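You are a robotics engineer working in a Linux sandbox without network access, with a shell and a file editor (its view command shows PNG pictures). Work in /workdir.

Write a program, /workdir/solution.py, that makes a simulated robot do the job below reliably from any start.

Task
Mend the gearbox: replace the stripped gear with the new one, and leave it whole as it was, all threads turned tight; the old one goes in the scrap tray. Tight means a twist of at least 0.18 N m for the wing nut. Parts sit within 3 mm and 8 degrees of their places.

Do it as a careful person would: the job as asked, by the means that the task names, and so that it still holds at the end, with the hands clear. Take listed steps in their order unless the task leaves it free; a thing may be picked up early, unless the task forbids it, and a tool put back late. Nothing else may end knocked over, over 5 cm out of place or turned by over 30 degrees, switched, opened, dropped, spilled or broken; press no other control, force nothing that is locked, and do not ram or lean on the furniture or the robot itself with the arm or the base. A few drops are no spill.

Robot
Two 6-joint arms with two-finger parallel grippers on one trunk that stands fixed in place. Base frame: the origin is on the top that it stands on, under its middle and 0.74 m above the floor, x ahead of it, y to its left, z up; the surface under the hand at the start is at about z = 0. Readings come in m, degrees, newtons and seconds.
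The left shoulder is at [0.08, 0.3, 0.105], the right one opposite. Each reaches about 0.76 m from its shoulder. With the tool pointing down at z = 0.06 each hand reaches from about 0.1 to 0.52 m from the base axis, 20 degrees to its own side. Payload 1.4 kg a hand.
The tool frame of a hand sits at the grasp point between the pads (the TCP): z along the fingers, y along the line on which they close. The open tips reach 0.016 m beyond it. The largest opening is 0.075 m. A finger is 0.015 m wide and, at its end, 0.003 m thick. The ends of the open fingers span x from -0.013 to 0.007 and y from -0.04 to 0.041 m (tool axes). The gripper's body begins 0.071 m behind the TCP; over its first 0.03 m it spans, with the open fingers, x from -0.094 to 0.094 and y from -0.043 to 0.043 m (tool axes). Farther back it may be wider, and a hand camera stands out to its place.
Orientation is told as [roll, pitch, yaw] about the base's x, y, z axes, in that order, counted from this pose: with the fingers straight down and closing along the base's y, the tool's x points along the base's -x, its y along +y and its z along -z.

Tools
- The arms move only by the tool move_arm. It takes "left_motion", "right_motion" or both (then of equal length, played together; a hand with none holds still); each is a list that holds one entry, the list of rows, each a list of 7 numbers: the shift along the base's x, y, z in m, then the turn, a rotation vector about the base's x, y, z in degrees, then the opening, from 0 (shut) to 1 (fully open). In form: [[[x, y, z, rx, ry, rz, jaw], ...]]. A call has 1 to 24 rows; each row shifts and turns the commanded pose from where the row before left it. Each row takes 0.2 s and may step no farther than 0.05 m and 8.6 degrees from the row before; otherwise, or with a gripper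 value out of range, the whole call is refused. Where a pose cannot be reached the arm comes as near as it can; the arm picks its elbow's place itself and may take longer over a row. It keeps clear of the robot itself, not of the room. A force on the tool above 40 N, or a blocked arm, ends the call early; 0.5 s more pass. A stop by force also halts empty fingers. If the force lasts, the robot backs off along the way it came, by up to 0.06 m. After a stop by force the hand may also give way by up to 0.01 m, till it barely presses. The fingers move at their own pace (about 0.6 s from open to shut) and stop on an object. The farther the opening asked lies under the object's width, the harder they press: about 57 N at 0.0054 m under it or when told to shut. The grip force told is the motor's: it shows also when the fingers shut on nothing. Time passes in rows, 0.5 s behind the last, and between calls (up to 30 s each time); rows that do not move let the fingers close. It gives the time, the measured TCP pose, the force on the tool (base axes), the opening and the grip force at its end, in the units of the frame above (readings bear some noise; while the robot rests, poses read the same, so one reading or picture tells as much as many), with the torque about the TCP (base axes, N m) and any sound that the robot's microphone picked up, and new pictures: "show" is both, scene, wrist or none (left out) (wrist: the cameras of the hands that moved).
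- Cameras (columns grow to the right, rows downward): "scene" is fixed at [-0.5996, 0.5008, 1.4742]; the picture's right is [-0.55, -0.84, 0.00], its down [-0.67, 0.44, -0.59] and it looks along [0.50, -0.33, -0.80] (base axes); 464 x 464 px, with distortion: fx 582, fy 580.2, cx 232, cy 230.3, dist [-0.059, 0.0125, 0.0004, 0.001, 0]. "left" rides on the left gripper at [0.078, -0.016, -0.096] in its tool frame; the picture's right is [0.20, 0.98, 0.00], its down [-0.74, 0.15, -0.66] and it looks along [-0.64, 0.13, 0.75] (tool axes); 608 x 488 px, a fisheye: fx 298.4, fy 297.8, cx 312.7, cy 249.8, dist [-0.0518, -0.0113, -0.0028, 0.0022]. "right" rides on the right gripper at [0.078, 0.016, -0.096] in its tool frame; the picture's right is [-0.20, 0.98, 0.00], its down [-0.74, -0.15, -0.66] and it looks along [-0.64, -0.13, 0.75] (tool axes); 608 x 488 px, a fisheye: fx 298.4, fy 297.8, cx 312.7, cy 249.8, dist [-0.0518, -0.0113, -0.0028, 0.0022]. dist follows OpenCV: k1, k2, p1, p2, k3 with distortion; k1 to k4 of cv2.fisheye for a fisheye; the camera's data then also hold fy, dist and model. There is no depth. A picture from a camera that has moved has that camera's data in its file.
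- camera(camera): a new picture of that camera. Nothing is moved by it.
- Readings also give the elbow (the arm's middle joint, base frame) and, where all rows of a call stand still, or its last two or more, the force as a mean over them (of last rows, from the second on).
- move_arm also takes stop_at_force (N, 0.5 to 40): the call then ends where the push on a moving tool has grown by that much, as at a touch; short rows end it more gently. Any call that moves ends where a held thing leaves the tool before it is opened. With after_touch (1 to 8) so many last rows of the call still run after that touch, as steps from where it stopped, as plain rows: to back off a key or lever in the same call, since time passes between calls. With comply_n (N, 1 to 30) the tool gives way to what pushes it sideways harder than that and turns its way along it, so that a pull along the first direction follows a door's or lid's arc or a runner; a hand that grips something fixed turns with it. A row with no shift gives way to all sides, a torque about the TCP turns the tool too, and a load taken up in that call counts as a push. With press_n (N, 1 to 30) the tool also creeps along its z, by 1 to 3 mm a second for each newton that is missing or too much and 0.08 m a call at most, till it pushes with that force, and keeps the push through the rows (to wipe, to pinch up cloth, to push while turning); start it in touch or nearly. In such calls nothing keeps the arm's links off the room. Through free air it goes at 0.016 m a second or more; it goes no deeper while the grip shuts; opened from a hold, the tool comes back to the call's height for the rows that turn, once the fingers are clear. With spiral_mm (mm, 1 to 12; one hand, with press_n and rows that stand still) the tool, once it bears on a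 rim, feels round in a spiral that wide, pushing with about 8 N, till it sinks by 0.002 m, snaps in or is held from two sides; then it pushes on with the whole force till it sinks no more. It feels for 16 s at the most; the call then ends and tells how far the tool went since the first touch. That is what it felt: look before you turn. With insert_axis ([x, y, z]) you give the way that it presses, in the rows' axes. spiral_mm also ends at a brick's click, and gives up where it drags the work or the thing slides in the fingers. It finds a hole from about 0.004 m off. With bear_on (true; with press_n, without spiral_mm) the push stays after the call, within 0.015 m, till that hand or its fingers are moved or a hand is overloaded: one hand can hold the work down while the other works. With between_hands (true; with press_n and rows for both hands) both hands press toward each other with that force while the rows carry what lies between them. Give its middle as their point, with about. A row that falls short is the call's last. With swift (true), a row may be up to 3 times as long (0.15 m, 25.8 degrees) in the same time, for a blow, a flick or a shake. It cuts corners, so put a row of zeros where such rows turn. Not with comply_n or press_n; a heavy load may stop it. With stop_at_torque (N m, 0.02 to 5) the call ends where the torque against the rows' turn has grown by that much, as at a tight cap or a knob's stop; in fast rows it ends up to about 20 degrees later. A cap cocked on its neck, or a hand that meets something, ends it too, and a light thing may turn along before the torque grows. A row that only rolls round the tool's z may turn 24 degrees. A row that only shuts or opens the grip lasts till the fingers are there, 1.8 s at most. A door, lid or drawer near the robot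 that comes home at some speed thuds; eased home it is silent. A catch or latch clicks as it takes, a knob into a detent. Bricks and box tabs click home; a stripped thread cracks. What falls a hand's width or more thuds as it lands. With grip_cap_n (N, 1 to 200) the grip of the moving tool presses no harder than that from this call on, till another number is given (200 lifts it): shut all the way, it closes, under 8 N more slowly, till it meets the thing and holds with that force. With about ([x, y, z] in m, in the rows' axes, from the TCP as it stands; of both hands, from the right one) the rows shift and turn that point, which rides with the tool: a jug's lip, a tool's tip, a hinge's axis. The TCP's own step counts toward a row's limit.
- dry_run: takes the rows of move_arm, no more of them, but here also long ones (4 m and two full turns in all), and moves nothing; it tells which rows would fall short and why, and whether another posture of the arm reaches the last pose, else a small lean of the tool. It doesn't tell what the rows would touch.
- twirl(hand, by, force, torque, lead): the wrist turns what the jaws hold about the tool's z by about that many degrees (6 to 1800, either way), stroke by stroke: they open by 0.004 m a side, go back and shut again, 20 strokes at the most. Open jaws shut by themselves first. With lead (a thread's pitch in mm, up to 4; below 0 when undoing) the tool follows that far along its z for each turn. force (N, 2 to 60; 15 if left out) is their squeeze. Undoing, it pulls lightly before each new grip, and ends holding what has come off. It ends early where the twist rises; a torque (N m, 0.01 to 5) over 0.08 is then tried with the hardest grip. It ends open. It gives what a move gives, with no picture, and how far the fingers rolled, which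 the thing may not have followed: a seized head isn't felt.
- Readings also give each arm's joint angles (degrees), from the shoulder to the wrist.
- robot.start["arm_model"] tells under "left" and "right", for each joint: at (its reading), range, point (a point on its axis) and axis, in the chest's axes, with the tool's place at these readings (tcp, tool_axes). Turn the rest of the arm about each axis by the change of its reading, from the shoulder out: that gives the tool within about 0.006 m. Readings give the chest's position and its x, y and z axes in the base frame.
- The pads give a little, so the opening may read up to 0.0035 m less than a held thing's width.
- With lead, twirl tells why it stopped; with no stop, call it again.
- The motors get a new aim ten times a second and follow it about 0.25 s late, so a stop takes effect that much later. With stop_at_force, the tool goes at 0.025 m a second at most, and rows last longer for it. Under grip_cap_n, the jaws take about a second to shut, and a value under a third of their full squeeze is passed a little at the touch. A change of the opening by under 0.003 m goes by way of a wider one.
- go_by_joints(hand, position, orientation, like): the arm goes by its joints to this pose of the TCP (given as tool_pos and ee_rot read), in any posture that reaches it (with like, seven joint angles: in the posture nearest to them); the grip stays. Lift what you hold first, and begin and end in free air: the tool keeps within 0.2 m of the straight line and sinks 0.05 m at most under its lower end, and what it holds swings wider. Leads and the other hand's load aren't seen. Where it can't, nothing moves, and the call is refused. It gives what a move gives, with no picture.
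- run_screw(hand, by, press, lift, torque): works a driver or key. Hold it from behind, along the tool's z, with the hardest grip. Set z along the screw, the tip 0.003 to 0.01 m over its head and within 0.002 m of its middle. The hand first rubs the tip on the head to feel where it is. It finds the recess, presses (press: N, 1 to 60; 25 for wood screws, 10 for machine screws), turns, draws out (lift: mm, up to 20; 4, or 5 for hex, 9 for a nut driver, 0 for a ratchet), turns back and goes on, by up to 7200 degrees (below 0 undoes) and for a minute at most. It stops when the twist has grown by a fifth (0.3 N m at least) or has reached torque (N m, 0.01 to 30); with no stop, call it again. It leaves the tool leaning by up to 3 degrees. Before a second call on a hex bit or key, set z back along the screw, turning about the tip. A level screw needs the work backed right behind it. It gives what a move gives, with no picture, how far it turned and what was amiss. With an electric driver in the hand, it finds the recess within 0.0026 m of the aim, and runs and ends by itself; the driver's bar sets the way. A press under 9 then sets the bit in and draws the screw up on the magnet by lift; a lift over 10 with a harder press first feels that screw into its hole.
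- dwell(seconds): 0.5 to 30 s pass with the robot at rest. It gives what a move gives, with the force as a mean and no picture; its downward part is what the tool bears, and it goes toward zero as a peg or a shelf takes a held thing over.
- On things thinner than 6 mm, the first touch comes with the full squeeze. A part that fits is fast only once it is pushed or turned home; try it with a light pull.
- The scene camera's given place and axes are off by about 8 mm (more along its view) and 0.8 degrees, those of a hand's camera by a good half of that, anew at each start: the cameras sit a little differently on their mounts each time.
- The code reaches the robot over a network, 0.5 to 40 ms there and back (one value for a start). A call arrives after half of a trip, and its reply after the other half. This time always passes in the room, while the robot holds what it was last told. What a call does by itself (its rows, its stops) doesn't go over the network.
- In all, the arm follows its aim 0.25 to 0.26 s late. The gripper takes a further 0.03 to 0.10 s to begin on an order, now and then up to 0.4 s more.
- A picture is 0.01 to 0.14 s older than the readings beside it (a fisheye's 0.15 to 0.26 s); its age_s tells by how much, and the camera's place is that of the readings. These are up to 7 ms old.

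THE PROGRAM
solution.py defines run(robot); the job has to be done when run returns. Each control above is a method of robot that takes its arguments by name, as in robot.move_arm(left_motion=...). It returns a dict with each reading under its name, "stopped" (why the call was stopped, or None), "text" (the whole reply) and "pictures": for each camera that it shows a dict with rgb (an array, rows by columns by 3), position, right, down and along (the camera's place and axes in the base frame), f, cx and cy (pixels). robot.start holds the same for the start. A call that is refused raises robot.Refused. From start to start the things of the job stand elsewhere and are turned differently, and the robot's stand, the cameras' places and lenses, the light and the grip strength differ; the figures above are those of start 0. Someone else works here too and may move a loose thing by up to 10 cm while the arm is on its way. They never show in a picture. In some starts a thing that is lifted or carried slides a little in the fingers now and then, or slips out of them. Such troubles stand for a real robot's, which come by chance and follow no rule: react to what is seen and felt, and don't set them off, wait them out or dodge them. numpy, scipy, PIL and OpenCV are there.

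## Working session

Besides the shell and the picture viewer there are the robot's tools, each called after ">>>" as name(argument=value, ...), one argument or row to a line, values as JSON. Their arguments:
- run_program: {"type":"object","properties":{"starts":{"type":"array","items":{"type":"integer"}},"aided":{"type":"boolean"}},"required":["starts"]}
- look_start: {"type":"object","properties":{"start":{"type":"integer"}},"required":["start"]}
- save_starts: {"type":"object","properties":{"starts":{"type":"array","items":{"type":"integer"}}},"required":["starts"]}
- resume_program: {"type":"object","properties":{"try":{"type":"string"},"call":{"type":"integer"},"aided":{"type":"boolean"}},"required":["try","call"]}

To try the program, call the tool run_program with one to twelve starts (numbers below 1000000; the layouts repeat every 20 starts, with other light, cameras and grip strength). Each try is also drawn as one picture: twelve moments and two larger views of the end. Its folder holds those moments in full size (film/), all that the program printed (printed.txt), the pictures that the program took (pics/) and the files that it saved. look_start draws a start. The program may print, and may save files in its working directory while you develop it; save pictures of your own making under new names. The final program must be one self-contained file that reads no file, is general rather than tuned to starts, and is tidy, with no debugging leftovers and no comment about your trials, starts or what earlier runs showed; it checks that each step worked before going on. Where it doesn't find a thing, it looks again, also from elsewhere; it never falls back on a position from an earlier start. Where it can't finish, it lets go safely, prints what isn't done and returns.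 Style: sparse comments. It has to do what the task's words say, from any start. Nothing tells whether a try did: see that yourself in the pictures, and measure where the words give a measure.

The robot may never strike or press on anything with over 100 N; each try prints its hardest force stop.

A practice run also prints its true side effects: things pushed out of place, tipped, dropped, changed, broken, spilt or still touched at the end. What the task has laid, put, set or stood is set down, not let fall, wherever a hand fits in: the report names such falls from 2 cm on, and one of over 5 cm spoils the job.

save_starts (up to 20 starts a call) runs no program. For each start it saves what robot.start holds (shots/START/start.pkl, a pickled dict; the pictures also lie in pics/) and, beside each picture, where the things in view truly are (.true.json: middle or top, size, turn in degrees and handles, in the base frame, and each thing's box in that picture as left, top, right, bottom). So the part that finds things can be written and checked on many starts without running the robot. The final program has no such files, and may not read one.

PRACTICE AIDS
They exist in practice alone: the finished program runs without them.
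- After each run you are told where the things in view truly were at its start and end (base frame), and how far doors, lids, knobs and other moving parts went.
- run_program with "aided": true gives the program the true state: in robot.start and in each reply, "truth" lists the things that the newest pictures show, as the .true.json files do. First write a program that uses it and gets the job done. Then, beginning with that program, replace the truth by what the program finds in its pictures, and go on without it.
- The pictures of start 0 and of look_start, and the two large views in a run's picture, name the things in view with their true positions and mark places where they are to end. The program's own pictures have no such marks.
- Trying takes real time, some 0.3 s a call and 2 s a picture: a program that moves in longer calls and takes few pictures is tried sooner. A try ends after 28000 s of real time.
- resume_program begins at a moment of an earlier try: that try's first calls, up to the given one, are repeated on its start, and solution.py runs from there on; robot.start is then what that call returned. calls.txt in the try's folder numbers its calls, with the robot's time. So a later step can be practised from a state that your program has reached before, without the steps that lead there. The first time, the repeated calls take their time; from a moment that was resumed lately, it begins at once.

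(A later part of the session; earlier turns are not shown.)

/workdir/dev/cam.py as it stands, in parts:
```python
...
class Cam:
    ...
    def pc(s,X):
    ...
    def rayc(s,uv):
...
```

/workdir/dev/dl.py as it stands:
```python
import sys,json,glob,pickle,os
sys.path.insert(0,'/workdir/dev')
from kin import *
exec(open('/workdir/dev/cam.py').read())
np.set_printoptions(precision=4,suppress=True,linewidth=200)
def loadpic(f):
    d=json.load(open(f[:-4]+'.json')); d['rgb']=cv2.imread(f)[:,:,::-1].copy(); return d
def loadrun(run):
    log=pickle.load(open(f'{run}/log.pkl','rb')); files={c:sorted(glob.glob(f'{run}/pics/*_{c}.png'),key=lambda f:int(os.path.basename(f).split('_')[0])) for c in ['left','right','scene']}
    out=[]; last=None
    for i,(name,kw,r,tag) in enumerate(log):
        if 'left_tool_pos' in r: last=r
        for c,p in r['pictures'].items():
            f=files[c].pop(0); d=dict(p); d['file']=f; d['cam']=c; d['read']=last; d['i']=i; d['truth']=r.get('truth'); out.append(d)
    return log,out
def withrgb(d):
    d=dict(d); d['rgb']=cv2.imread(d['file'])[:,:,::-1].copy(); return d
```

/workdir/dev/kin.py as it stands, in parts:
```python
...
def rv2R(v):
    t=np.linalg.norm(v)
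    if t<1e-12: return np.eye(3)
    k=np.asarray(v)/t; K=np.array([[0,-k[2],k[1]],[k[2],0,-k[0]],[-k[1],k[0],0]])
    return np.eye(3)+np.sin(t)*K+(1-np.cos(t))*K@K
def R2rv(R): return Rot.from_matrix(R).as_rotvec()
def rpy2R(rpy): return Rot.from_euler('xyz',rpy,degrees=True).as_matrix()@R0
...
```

View /tmp/a.png

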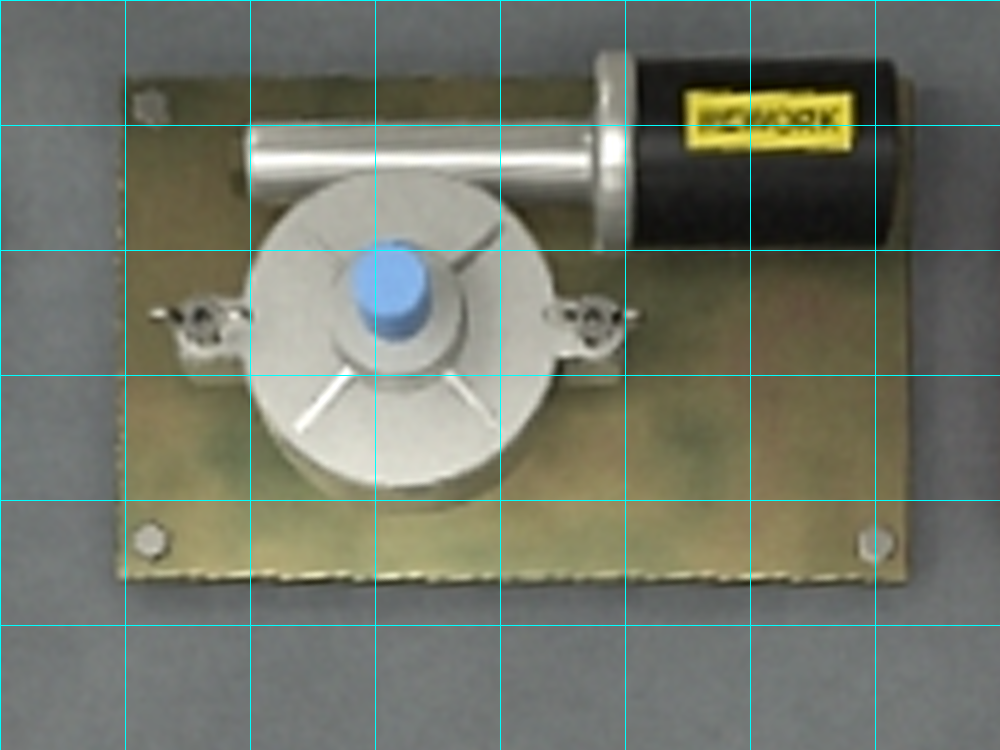

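View /tmp/b.png

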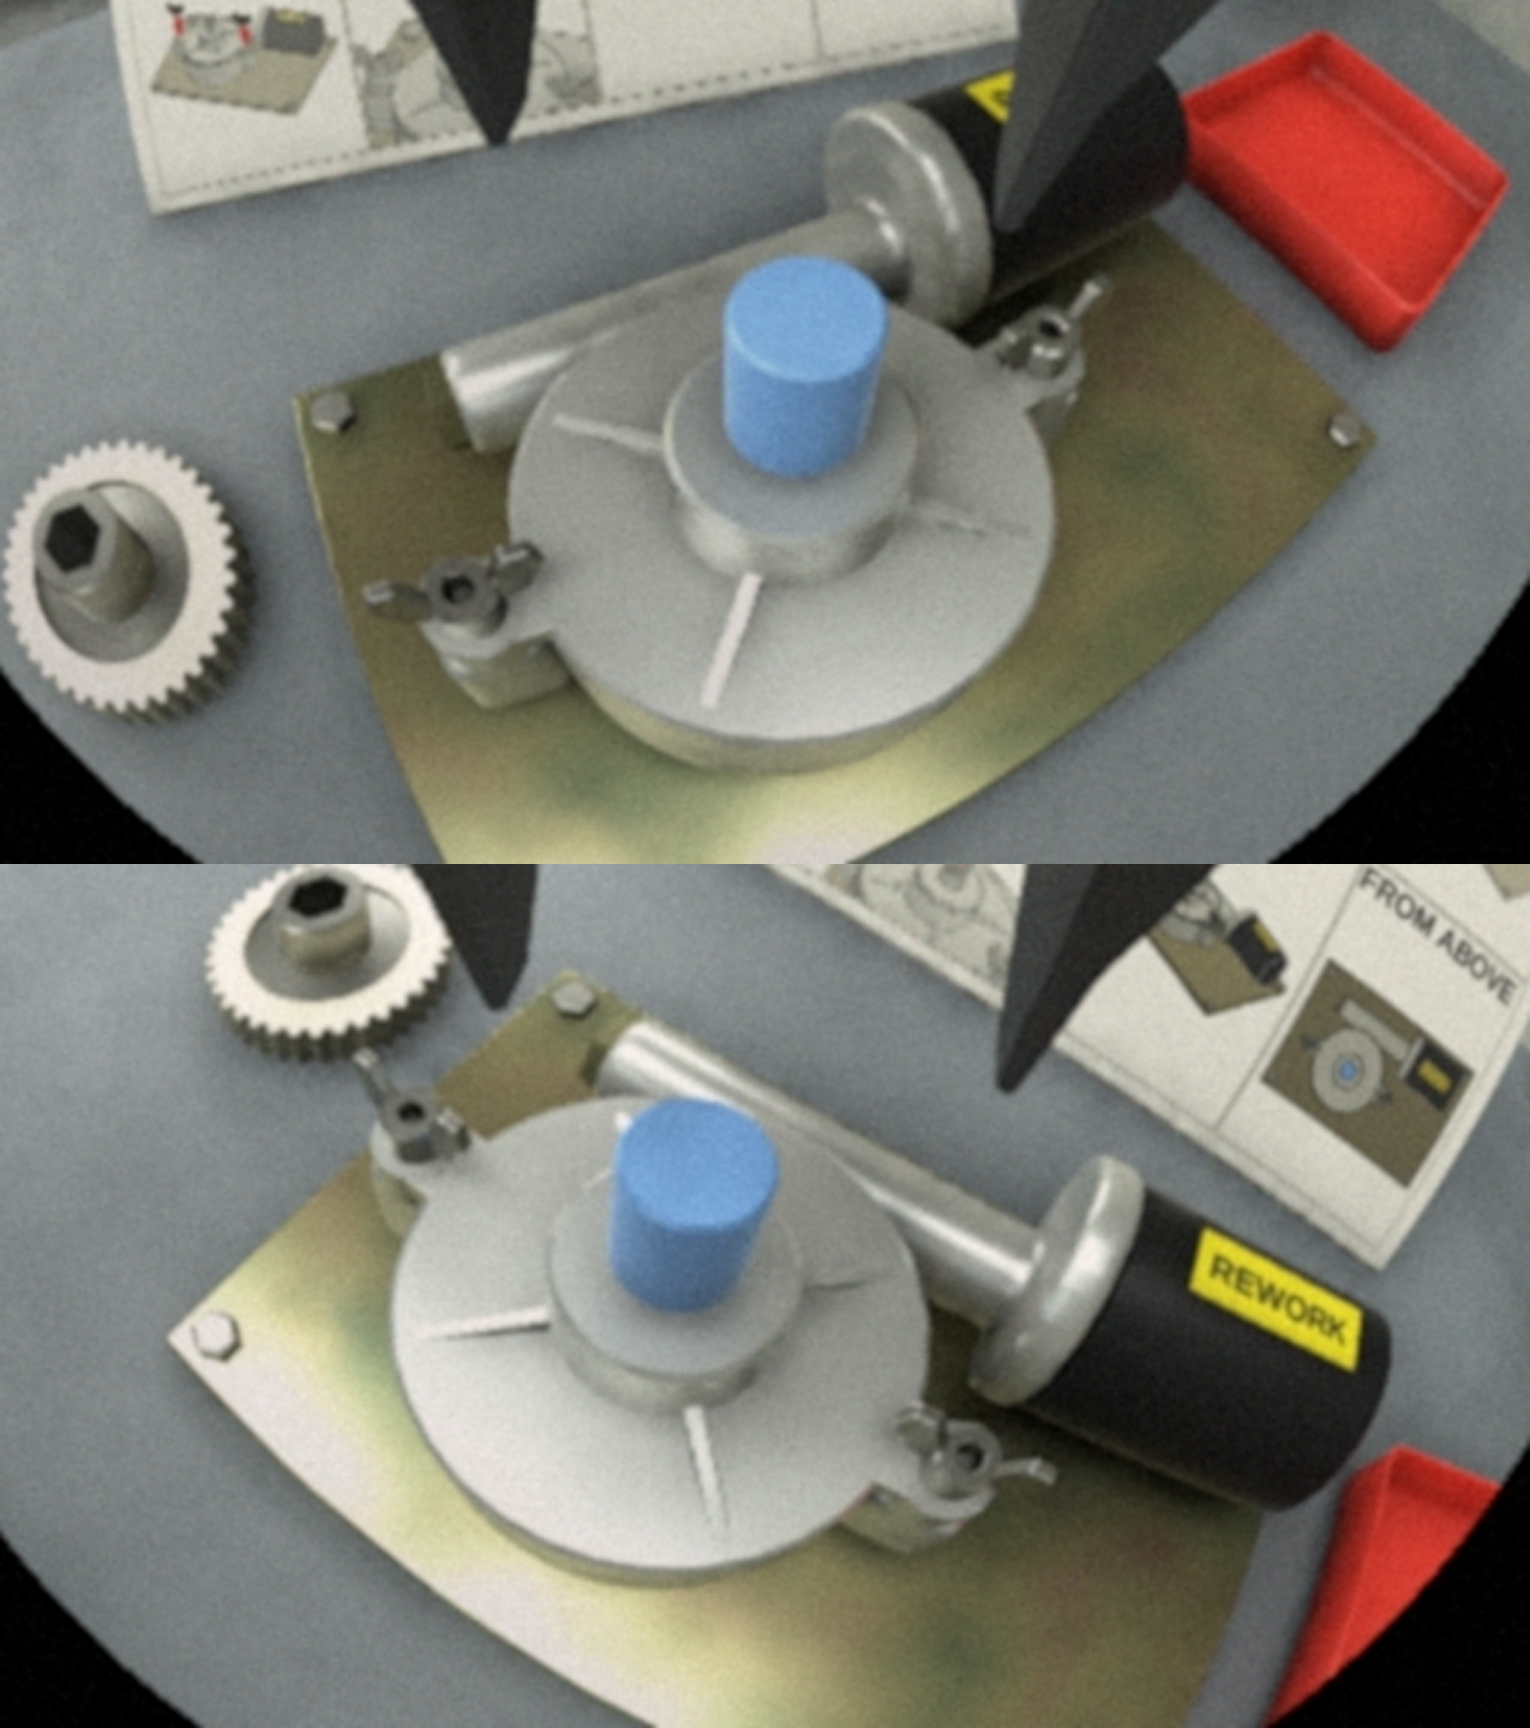

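```bash
cd /workdir; cat > dev/fit.py <<'E'
from scipy.ndimage import uniform_filter1d, gaussian_filter1d
def T_(R=None,p=None):
    T=np.eye(4)
    if R is not None: T[:3,:3]=R
    if p is not None: T[:3,3]=p
    return T
def inv(T): return T_(T[:3,:3].T,-T[:3,:3].T@T[:3,3])
def ap(T,X): return np.asarray(X,float)@T[:3,:3].T+T[:3,3]
def ex(x): return T_(rv2R(x[3:]),x[:3])
def lg(T): return np.r_[T[:3,3],R2rv(T[:3,:3])]
def Rz(a): return rv2R([0,0,a])
AX={'z':np.eye(3),'y':np.array([[0,1,0],[0,0,1],[1,0,0.]]),'x':np.array([[0,0,1],[1,0,0],[0,1,0.]])}
class Cyl:
    def __init__(s,r,z0,z1,c=(0,0,0),ax='z',r1=None):
        s.r=r; s.r1=r if r1 is None else r1; s.z0=z0; s.z1=z1; s.T=T_(AX[ax],c); s.Ti=inv(s.T)
    def hides(s,o,X,m):
        o=ap(s.Ti,o); d=ap(s.Ti,X)-o; dz=np.where(np.abs(d[:,2])<1e-9,1e-9,d[:,2])
        a=(s.z0-m-o[2])/dz; b=(s.z1+m-o[2])/dz; lo=np.maximum(np.minimum(a,b),0); hi=np.minimum(np.maximum(a,b),1)
        t=np.clip(-(d[:,:2]@o[:2])/((d[:,:2]**2).sum(1)+1e-12),lo,hi); P=o+d*t[:,None]
        r=s.r+(s.r1-s.r)*np.clip((P[:,2]-s.z0)/(s.z1-s.z0),0,1)
        return (lo<hi)&(np.hypot(P[:,0],P[:,1])<r+m)
    def ring(s,top,step,a0=0,a1=2*np.pi):
        r=s.r1 if top else s.r; a=np.linspace(a0,a1,max(8,int(r*(a1-a0)/step)),endpoint=False); z=np.full_like(a,s.z1 if top else s.z0)
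        return ap(s.T,np.c_[r*np.cos(a),r*np.sin(a),z]),np.c_[-np.sin(a),np.cos(a),0*a]@s.T[:3,:3].T
    def sides(s,o,step):
        o=ap(s.Ti,o); D=np.hypot(o[0],o[1]); r=s.r+(s.r1-s.r)*(o[2]-s.z0)/(s.z1-s.z0); out=[]
        if D>abs(r)*1.02:
            for sg in (1,-1):
                a=np.arctan2(o[1],o[0])+sg*np.arccos(r/D); u=np.array([np.cos(a),np.sin(a),0])
                A,B=ap(s.T,[u*s.r+[0,0,s.z0],u*s.r1+[0,0,s.z1]])[::-sg]
                out.append(seg(A,B,step))
        return out
class Hull:
    def __init__(s,V):
        from scipy.spatial import ConvexHull
        s.V=np.array(V,float); s.E=ConvexHull(s.V).equations
    def hides(s,o,X,m):
        n=s.E[:,:3]; f0=n@o+s.E[:,3]-m; df=(X-o)@n.T; df=np.where(np.abs(df)<1e-12,1e-12,df); t=-f0/df
        return np.maximum(np.where(df<0,t,0).max(1),0)<np.minimum(np.where(df>0,t,1).min(1),1)
def box(x0,x1,y0,y1,z0,z1): return Hull([[x,y,z] for x in (x0,x1) for y in (y0,y1) for z in (z0,z1)])
def seg(A,B,step):
    A=np.array(A,float); B=np.array(B,float); L=np.linalg.norm(B-A); n=max(3,int(L/step)); t=(np.arange(n)+.5)/n
    return A+(B-A)*t[:,None],np.tile((B-A)/L,(n,1))
def feat(rgb):
    im=np.log(cv2.GaussianBlur(rgb.astype(np.float32),(0,0),0.7)+25)
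    M=np.array([[1/3,1/3,1/3],[.5,.5,-1],[.7,-.7,0]],np.float32)
    return im@M.T
def visible(cam,Xc,others,mask):
    uv=cam.pc(Xc); h,w=cam.rgb.shape[:2]
    ok=(uv[:,0]>4)&(uv[:,0]<w-5)&(uv[:,1]>4)&(uv[:,1]<h-5)&(Xc[:,2]>0.01)
    if cam.fish: ok&=np.hypot(*(uv-[w/2,h/2]).T)<w/2-14
    if mask is not None:
        i=np.where(ok)[0]; ok[i]=mask[uv[i,1].astype(int),uv[i,0].astype(int)]==0
    for solids,T,m in others:
        Ti=inv(T)
        for so in solids:
            i=np.where(ok)[0]
            if len(i): ok[i]=~so.hides(Ti[:3,3],ap(Ti,Xc[i]),m)
    return ok
def measure(cam,curves,T,others,S,mask=None,pool=5):
    X=np.vstack([c[0] for c in curves]); D=np.vstack([c[1] for c in curves]); cid=np.concatenate([np.full(len(c[0]),i) for i,c in enumerate(curves)])
    Xc=ap(T,X); ok=visible(cam,Xc,others,mask)
    run=np.cumsum(np.r_[True,(cid[1:]!=cid[:-1])|(ok[1:]!=ok[:-1])]); idx=np.where(ok)[0]
    if len(idx)<pool: return None
    uv=cam.pc(Xc[idx]); t=cam.pc(ap(T,X[idx]+D[idx]*1e-4))-uv; n=np.c_[t[:,1],-t[:,0]]/(np.linalg.norm(t,axis=1)[:,None]+1e-12)
    ss=np.arange(-S-2,S+2.1,0.5 if S<7 else 1.0); ds=ss[1]-ss[0]; G=(uv[:,None]+ss[None,:,None]*n[:,None]).astype(np.float32)
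    if not hasattr(cam,'F'): cam.F=feat(cam.rgb)
    P=cv2.remap(cam.F,G[...,0],G[...,1],cv2.INTER_LINEAR,borderMode=cv2.BORDER_REPLICATE)
    P=gaussian_filter1d(uniform_filter1d(P,pool,axis=0),0.7/ds,axis=1,order=1,mode='nearest')/ds
    h=pool//2; k=np.arange(h,len(idx)-h); k=k[run[idx[k-h]]==run[idx[k+h]]][::max(1,h)]
    if len(k)<2: return None
    P=P[k]; E=np.linalg.norm(P,axis=2); i=idx[k]
    for c,cv in enumerate(curves):
        if len(cv)>2 and cv[2] is not None:
            j=cid[i]==c; E[j]=np.maximum(P[j]@np.array(cv[2],np.float32),0)
    a,b,c=E[:,:-2],E[:,1:-1],E[:,2:]; pk=(b>a)&(b>=c)&(np.abs(ss[1:-1])<=S)
    off=ss[1:-1]+ds*np.clip(0.5*(a-c)/np.minimum(a-2*b+c,-1e-9),-.5,.5)
    return dict(i=i,cid=cid[i],X=X[i],uv=uv[k],n=n[k],off=off,E=np.where(pk,b,0))
def pick(M,r,sig,e0=0.02):
    E=M['E']; q=E**2/(E**2+e0**2)*(E/(E.max(1,keepdims=True)+1e-9))**0.5
    d=M['off']-r[:,None]; sc=q/(1+(d/sig)**2)**2; j=sc.argmax(1); k=np.arange(len(j))
    return M['off'][k,j],sc[k,j]
def jac(cam,T,X,n):
    Xc=ap(T,X); u=cam.pc(Xc); g=np.stack([((cam.pc(Xc+e*1e-5)-u)*n).sum(1)/1e-5 for e in T[:3,:3].T],1)
    return np.c_[g,np.cross(X,g)]
def fit(cam,model,T0,W,others=(),mask=None,sched=(8,4,2,1.2),Ts=None):
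    T=T0.copy() if Ts is None else Ts.copy()
    for sig in sched:
        curves,solids=model(inv(T)[:3,3])
        M=measure(cam,curves,T,[(solids,T,-0.0003),*others],int(2*sig+2),mask)
        if M is None: return T,0,W,None
        J=jac(cam,T,M['X'],M['n']); x=np.zeros(6); x0=lg(inv(T0)@T)
        for it in range(6):
            d,w=pick(M,J@x,sig); w=w*0.3/max(1,sig/2)**2
            H=J.T@(J*w[:,None])+W; x=np.linalg.solve(H,J.T@(w*d)-W@x0)
        T=T@ex(x)
    M['d'],M['w']=pick(M,J@x,1.2); M['res']=M['d']-J@x; M['T']=T@inv(ex(x))
    return T,M['w'].mean(),H,M
def draw(cam,Ms,sc=2):
    im=cv2.resize(cam.rgb[:,:,::-1],None,fx=sc,fy=sc,interpolation=cv2.INTER_CUBIC)
    for M in Ms:
        if M is None: continue
        for u,n,d,r,w in zip(M['uv'],M['n'],M['d'],M['res'],M['w']):
            p=(u+n*(d-r)+.5)*sc-.5
            cv2.circle(im,tuple((p*8).astype(int)),8,(0,255,0) if w>.3 else (0,0,255),-1,cv2.LINE_AA,3)
    return im
E
cat > dev/gb.py <<'E'
G=dict(px0=-.09,px1=.11,py0=-.205,py1=.11,pz=.008,hr=.061,cr=.061,cz=.063,br=.024,bz=.087,kr=.0135,kz0=.092,kz1=.124,
  wx=.068,wz=.04,wr=.015,wy=.06,mr=.036,my0=-.088,my1=-.188,fr=.039,fy=-.075)
def gbmodel(G):
    def model(o):
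        g=type('g',(),G)
        hous=Cyl(g.hr,g.pz,.056); cov=Cyl(g.cr,.056,g.cz); boss=Cyl(g.br,g.cz,g.bz); cap=Cyl(g.kr,g.kz0,g.kz1)
        c=(g.wx,0,g.wz); worm=Cyl(g.wr,g.fy,g.wy,c,'y'); mot=Cyl(g.mr,g.my1,g.my0,c,'y'); fl=Cyl(g.fr,g.my0,g.fy,c,'y')
        sol=[hous,cov,boss,cap,worm,mot,fl,box(-.013,.013,-.087,.087,g.pz,.064),box(-.008,.008,.052,.094,.06,.084),box(-.008,.008,-.094,-.052,.06,.084)]
        cu=[]; Q=[(g.px0,g.py0),(g.px1,g.py0),(g.px1,g.py1),(g.px0,g.py1)]
        for k in range(4):
            A=np.array(Q[k]);B=np.array(Q[(k+1)%4]); n=np.array([B[1]-A[1],A[0]-B[0]]); z=0 if n@(o[:2]-A)>0 else g.pz
            X,D=seg([*A,z],[*B,z],.002); t=np.linspace(0.01,0.99,[100,150][k%2*0+(k+1)%2*0+k%2])[:,None]
            cu.append((np.array([*A,z])*(1-t)+t*np.array([*B,z]),np.tile(D[0],(len(t),1)),(0,1,0)))
        def ring(cy,top,n):
            return cy.ring(top,2*np.pi*(cy.r)/(n+.5))
        def sides(cy,n): return cy.sides(o,(cy.z1-cy.z0)/(n+.5))
        cu+=[ring(cov,1,250),ring(boss,1,130),ring(cap,1,90),*sides(cap,30),*sides(mot,50),*sides(worm,70),ring(hous,0,200),*sides(hous,30),ring(mot,0,100)]
        return cu,sol
    return model
def fingers(w):
    out=[]
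    for sg in (1,-1):
        y=sg*w/2
        out.append(Hull([[x,y+sg*t,z] for x,t,z in [(-.003,0,.016),(.003,0,.016),(-.003,.003,.016),(.003,.003,.016),(-.03,0,-.072),(.03,0,-.072),(-.03,.028,-.065),(.03,.028,-.065)]]))
    out.append(box(-.035,.035,-.045,.045,-.12,-.071))
    return out
def tool_of(d): 
    r=d['read']; s=d['cam']; return T_(rpy2R(r[s+'_ee_rot']),r[s+'_tool_pos'])
E
cat >> dev/dl.py <<'E'
exec(open('/workdir/dev/fit.py').read())
E
cat > /tmp/t.py <<'E'
exec(open('dev/dl.py').read()); exec(open('dev/gb.py').read())
log,P=loadrun('runs/004_start2'); g=[t['centre'] for t in log[0][2]['truth'] if t['name']=='gearbox cover'][0]
Tg=T_(None,[g[0],g[1],0]); ims=[]
for d in P[3:6]+P[9:12]:
    C=Cam(withrgb(d)); Tc=T_(C.R,C.p); T0=inv(Tc)@Tg; Tt=inv(Tc)@tool_of(d)
    cu,sol=gbmodel(G)(inv(T0)[:3,3])
    M=measure(C,cu,T0,[(sol,T0,-.0003),(fingers(.075),Tt,.001)],4); M['d']=M['res']=M['w']=np.ones(len(M['uv']))
    im=draw(C,[M],1)
    for f in fingers(.075):
        cv2.polylines(im,[cv2.convexHull(C.pc(ap(Tt,f.V)).astype(np.int32))],True,(0,0,255))
    ims.append(im[::-1,::-1])
cv2.imwrite('/tmp/a.png',np.vstack([np.hstack(ims[:3]),np.hstack(ims[3:])]))
E
python3 /tmp/t.py
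```

```text
(no output)
```

View /tmp/a.png

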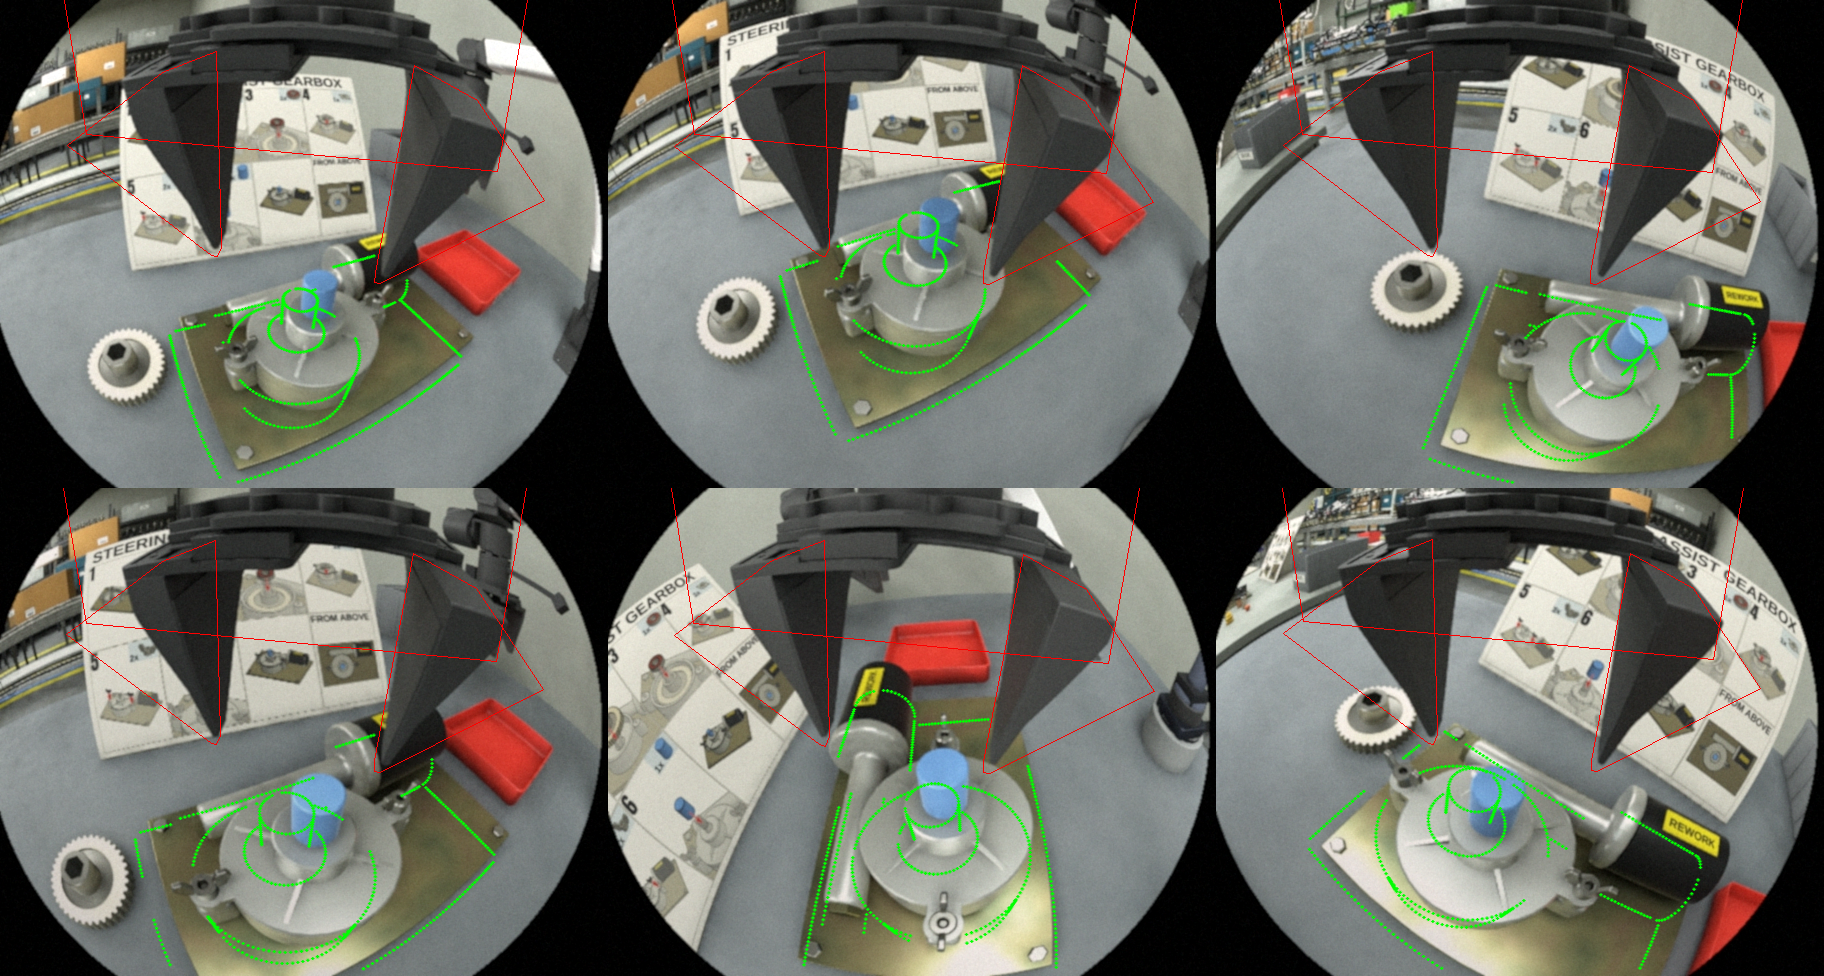

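```bash
cd /workdir; cat >> dev/gb.py <<'E'
def bluemask(rgb):
    a=cv2.GaussianBlur(rgb.astype(np.float32),(0,0),1)+8
    return ((np.log(a[...,2]/a[...,0])>0.42)&(a[...,2]>70)).astype(np.uint8)
def Wprior(T,sp,sr,at=None):
    # prior about a point 'at' (object frame; default camera)
    o=inv(T)[:3,3] if at is None else at
    A=np.eye(6); A[:3,3:]=-np.array([[0,-o[2],o[1]],[o[2],0,-o[0]],[-o[1],o[0],0]])
    return A.T@np.diag(1/np.r_[[sp]*3,[np.radians(sr)]*3]**2)@A
def coarse(C,T0,Tt,G):
    u0=C.pc(ap(T0,[0,0,.108])); n,lab,st,ce=cv2.connectedComponentsWithStats(bluemask(C.rgb))
    A=27*32*(.298/np.linalg.norm(ap(T0,[0,0,.108])))**2
    c=[(np.linalg.norm(ce[i]-u0)+30*abs(np.log(st[i,4]/A)),i) for i in range(1,n)]
    if not c or min(c)[0]>90: return T0,0,None,None
    a=C.rayc(u0); b=C.rayc(ce[min(c)[1]]); best=None
    for roll in (0,-.05,.05):
        T1=T_(rv2R(b*roll)@rv2R(np.cross(a,b)))@T0
        r=fit(C,gbmodel(G),T0,Wprior(T0,.015,4),[(fingers(.075),Tt,.002)],sched=(10,7,4,2,1.5,1.2),Ts=T1)
        if best is None or r[1]>best[1]: best=r
    return best
E
cat > dev/ba.py <<'E'
def bundle(views,mk,G,keys,sig=1.5,S=5,prior=0.003):
    # views: dicts with C,T,others,W,T0
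    n=len(keys); Hs=np.eye(n)/prior**2; bs=np.zeros(n); keep=[]; sc=[]
    for v in views:
        C,T=v['C'],v['T']; o=inv(T)[:3,3]; cu,sol=mk(G,v)(o)
        M=measure(C,cu,T,[(sol,T,-.0003),*v['others']],S,v.get('mask'))
        if M is None: continue
        d,w=pick(M,np.zeros(len(M['uv'])),sig); sc.append(w.mean()); v['sc']=w.mean(); M['d']=d;M['res']=d;M['w']=w; v['M']=M; w=w*.3; J=jac(C,T,M['X'],M['n']); B=[]
        for k in keys:
            G2=dict(G); G2[k]+=1e-5; X=np.vstack([c[0] for c in mk(G2,v)(o)[0]])[M['i']]
            B.append(((C.pc(ap(T,X))-M['uv'])*M['n']).sum(1)/1e-5)
        B=np.array(B).T; A=J.T@(J*w[:,None])+v['W']; Cc=J.T@(B*w[:,None]); a=J.T@(w*d)-v['W']@lg(inv(v['T0'])@T); Ai=np.linalg.inv(A)
        Hs+=B.T@(B*w[:,None])-Cc.T@Ai@Cc; bs+=B.T@(w*d)-Cc.T@Ai@a; keep.append((v,Ai,a,Cc))
    g=np.linalg.solve(Hs,bs)
    for v,Ai,a,Cc in keep: v['T']=v['T']@ex(Ai@(a-Cc@g))
    for k,x in zip(keys,g): G[k]+=x
    return np.mean(sc),dict(zip(keys,np.sqrt(np.diag(np.linalg.inv(Hs)))))
E
cat > /tmp/t.py <<'E'
exec(open('dev/dl.py').read()); exec(open('dev/gb.py').read()); exec(open('dev/ba.py').read())
import time
V=[]; t0=time.time()
for run in ['004_start2','004_start16','004_start7','004_start4']:
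  log,P=loadrun('runs/'+run); g=[t['centre'] for t in log[0][2]['truth'] if t['name']=='gearbox cover'][0]
  Tg=T_(None,[g[0],g[1],0])
  for d in P[3:]:
    C=Cam(withrgb(d)); Tc=T_(C.R,C.p); T0=inv(Tc)@Tg; Tt=inv(Tc)@tool_of(d)
    T,s,H,M=coarse(C,T0,Tt,G)
    if M is not None: V.append(dict(C=C,T=T,T0=T0,W=Wprior(T0,.015,4),others=[(fingers(.075),Tt,.002)],d=d,sc=s,M=M,Tg=Tg,run=run,Tt=Tt))
print(len(V),time.time()-t0,np.round([v['sc'] for v in V],2))
keys=[k for k in G if k not in ('cr','kz1','my0','wy','fy','fr','kz0')]
for it in range(10):
    U=sorted(V,key=lambda v:-v['sc'])[:60]
    s,sd=bundle(U,lambda G,v:gbmodel(G),G,keys,sig=3 if it<5 else 1.5,S=8 if it<5 else 4); print(s,{k:round(float(G[k])*1000,1) for k in keys})
print({k:round(float(x)*1000,2) for k,x in sd.items()})
for v in V:
    v['T'],v['sc'],v['H'],v['M']=coarse(v['C'],v['T0'],v['Tt'],G)
print(np.round([v['sc'] for v in V],2))
ims=[draw(v['C'],[v['M']],1.5)[::-1,::-1][250:] for v in V[6:100:15]]
cv2.imwrite('/tmp/a.png',np.vstack([np.hstack(ims[k:k+2]) for k in (0,2,4)]))
pickle.dump((G,[{k:v[k] for k in ('T','T0','d','sc','H','Tg','run','Tt')} for v in V]),open('dev/ba1.pkl','wb'))
E
python3 /tmp/t.py
```

```text
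104 16.919650316238403 [0.41 0.45 0.44 0.42 0.4  0.51 0.46 0.49 0.48 0.44 0.44 0.49 0.4  0.49 0.46 0.56 0.53 0.53 0.46 0.51 0.48 0.43 0.49 0.48 0.55 0.48 0.44 0.38 0.45 0.46 0.43 0.55 0.41 0.49 0.43 0.48 0.48 0.53 0.43
 0.47 0.5  0.57 0.54 0.52 0.54 0.52 0.5  0.53 0.48 0.51 0.51 0.48 0.43 0.44 0.45 0.42 0.47 0.48 0.36 0.44 0.47 0.44 0.58 0.49 0.45 0.46 0.49 0.47 0.47 0.53 0.5  0.41 0.36 0.5  0.44 0.44 0.5  0.45
 0.43 0.48 0.53 0.5  0.48 0.47 0.49 0.53 0.47 0.47 0.59 0.48 0.45 0.5  0.49 0.57 0.54 0.6  0.5  0.45 0.46 0.53 0.47 0.49 0.58 0.47]
0.6889790320405749 {'px0': -87.5, 'px1': 111.4, 'py0': -201.5, 'py1': 111.9, 'pz': 9.1, 'hr': 60.7, 'cz': 63.1, 'br': 24.2, 'bz': 86.9, 'kr': 13.3, 'wx': 68.4, 'wz': 40.9, 'wr': 14.3, 'mr': 35.6, 'my1': -185.7}
0.7303742387756381 {'px0': -86.4, 'px1': 112.3, 'py0': -200.1, 'py1': 113.2, 'pz': 9.7, 'hr': 60.7, 'cz': 62.9, 'br': 24.4, 'bz': 86.6, 'kr': 13.3, 'wx': 68.9, 'wz': 41.3, 'wr': 13.7, 'mr': 35.4, 'my1': -184.9}
0.7550142103350673 {'px0': -85.8, 'px1': 112.7, 'py0': -199.6, 'py1': 113.9, 'pz': 10.0, 'hr': 60.7, 'cz': 62.8, 'br': 24.6, 'bz': 86.4, 'kr': 13.3, 'wx': 69.3, 'wz': 41.9, 'wr': 13.1, 'mr': 35.3, 'my1': -184.6}
0.7711872099695409 {'px0': -85.4, 'px1': 112.9, 'py0': -199.6, 'py1': 114.3, 'pz': 10.1, 'hr': 60.7, 'cz': 62.7, 'br': 24.8, 'bz': 86.2, 'kr': 13.3, 'wx': 69.9, 'wz': 42.3, 'wr': 12.5, 'mr': 35.3, 'my1': -184.7}
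0.7819876477814917 {'px0': -85.2, 'px1': 113.2, 'py0': -199.6, 'py1': 114.5, 'pz': 10.2, 'hr': 60.7, 'cz': 62.5, 'br': 24.9, 'bz': 86.1, 'kr': 13.3, 'wx': 70.3, 'wz': 42.8, 'wr': 12.0, 'mr': 35.3, 'my1': -184.8}
0.6714181772909856 {'px0': -84.8, 'px1': 113.5, 'py0': -199.6, 'py1': 114.4, 'pz': 10.3, 'hr': 60.6, 'cz': 62.4, 'br': 25.1, 'bz': 86.0, 'kr': 13.4, 'wx': 70.5, 'wz': 43.4, 'wr': 11.7, 'mr': 35.2, 'my1': -184.8}
0.6873352733494247 {'px0': -84.6, 'px1': 113.8, 'py0': -199.7, 'py1': 114.4, 'pz': 10.4, 'hr': 60.5, 'cz': 62.3, 'br': 25.2, 'bz': 86.0, 'kr': 13.4, 'wx': 70.7, 'wz': 43.8, 'wr': 11.4, 'mr': 35.2, 'my1': -184.9}
0.698658430634115 {'px0': -84.5, 'px1': 114.1, 'py0': -199.8, 'py1': 114.4, 'pz': 10.4, 'hr': 60.4, 'cz': 62.3, 'br': 25.3, 'bz': 86.1, 'kr': 13.4, 'wx': 71.0, 'wz': 44.2, 'wr': 11.0, 'mr': 35.2, 'my1': -185.0}
0.7076452722126957 {'px0': -84.4, 'px1': 114.3, 'py0': -200.0, 'py1': 114.4, 'pz': 10.3, 'hr': 60.3, 'cz': 62.3, 'br': 25.4, 'bz': 86.2, 'kr': 13.4, 'wx': 71.4, 'wz': 44.4, 'wr': 10.6, 'mr': 35.2, 'my1': -185.1}
0.7156299574258018 {'px0': -84.3, 'px1': 114.4, 'py0': -200.2, 'py1': 114.4, 'pz': 10.2, 'hr': 60.3, 'cz': 62.2, 'br': 25.5, 'bz': 86.3, 'kr': 13.4, 'wx': 71.7, 'wz': 44.6, 'wr': 10.2, 'mr': 35.3, 'my1': -185.3}
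{'px0': 0.11, 'px1': 0.23, 'py0': 0.2, 'py1': 0.15, 'pz': 0.21, 'hr': 0.08, 'cz': 0.1, 'br': 0.06, 'bz': 0.11, 'kr': 0.03, 'wx': 0.21, 'wz': 0.25, 'wr': 0.09, 'mr': 0.07, 'my1': 0.17}
[0.7  0.71 0.58 0.63 0.63 0.64 0.61 0.58 0.52 0.64 0.59 0.67 0.69 0.67 0.63 0.67 0.69 0.63 0.66 0.6  0.69 0.42 0.54 0.67 0.69 0.66 0.72 0.7  0.75 0.75 0.68 0.73 0.74 0.67 0.7  0.73 0.71 0.77 0.72
 0.73 0.69 0.73 0.82 0.7  0.75 0.7  0.73 0.58 0.58 0.74 0.76 0.72 0.69 0.67 0.75 0.7  0.7  0.71 0.7  0.67 0.73 0.69 0.7  0.72 0.7  0.68 0.68 0.71 0.67 0.65 0.71 0.65 0.65 0.49 0.53 0.66 0.55 0.69
 0.73 0.72 0.82 0.8  0.68 0.79 0.72 0.7  0.76 0.74 0.73 0.78 0.74 0.76 0.75 0.73 0.62 0.7  0.66 0.6  0.64 0.58 0.58 0.61 0.67 0.76]
```

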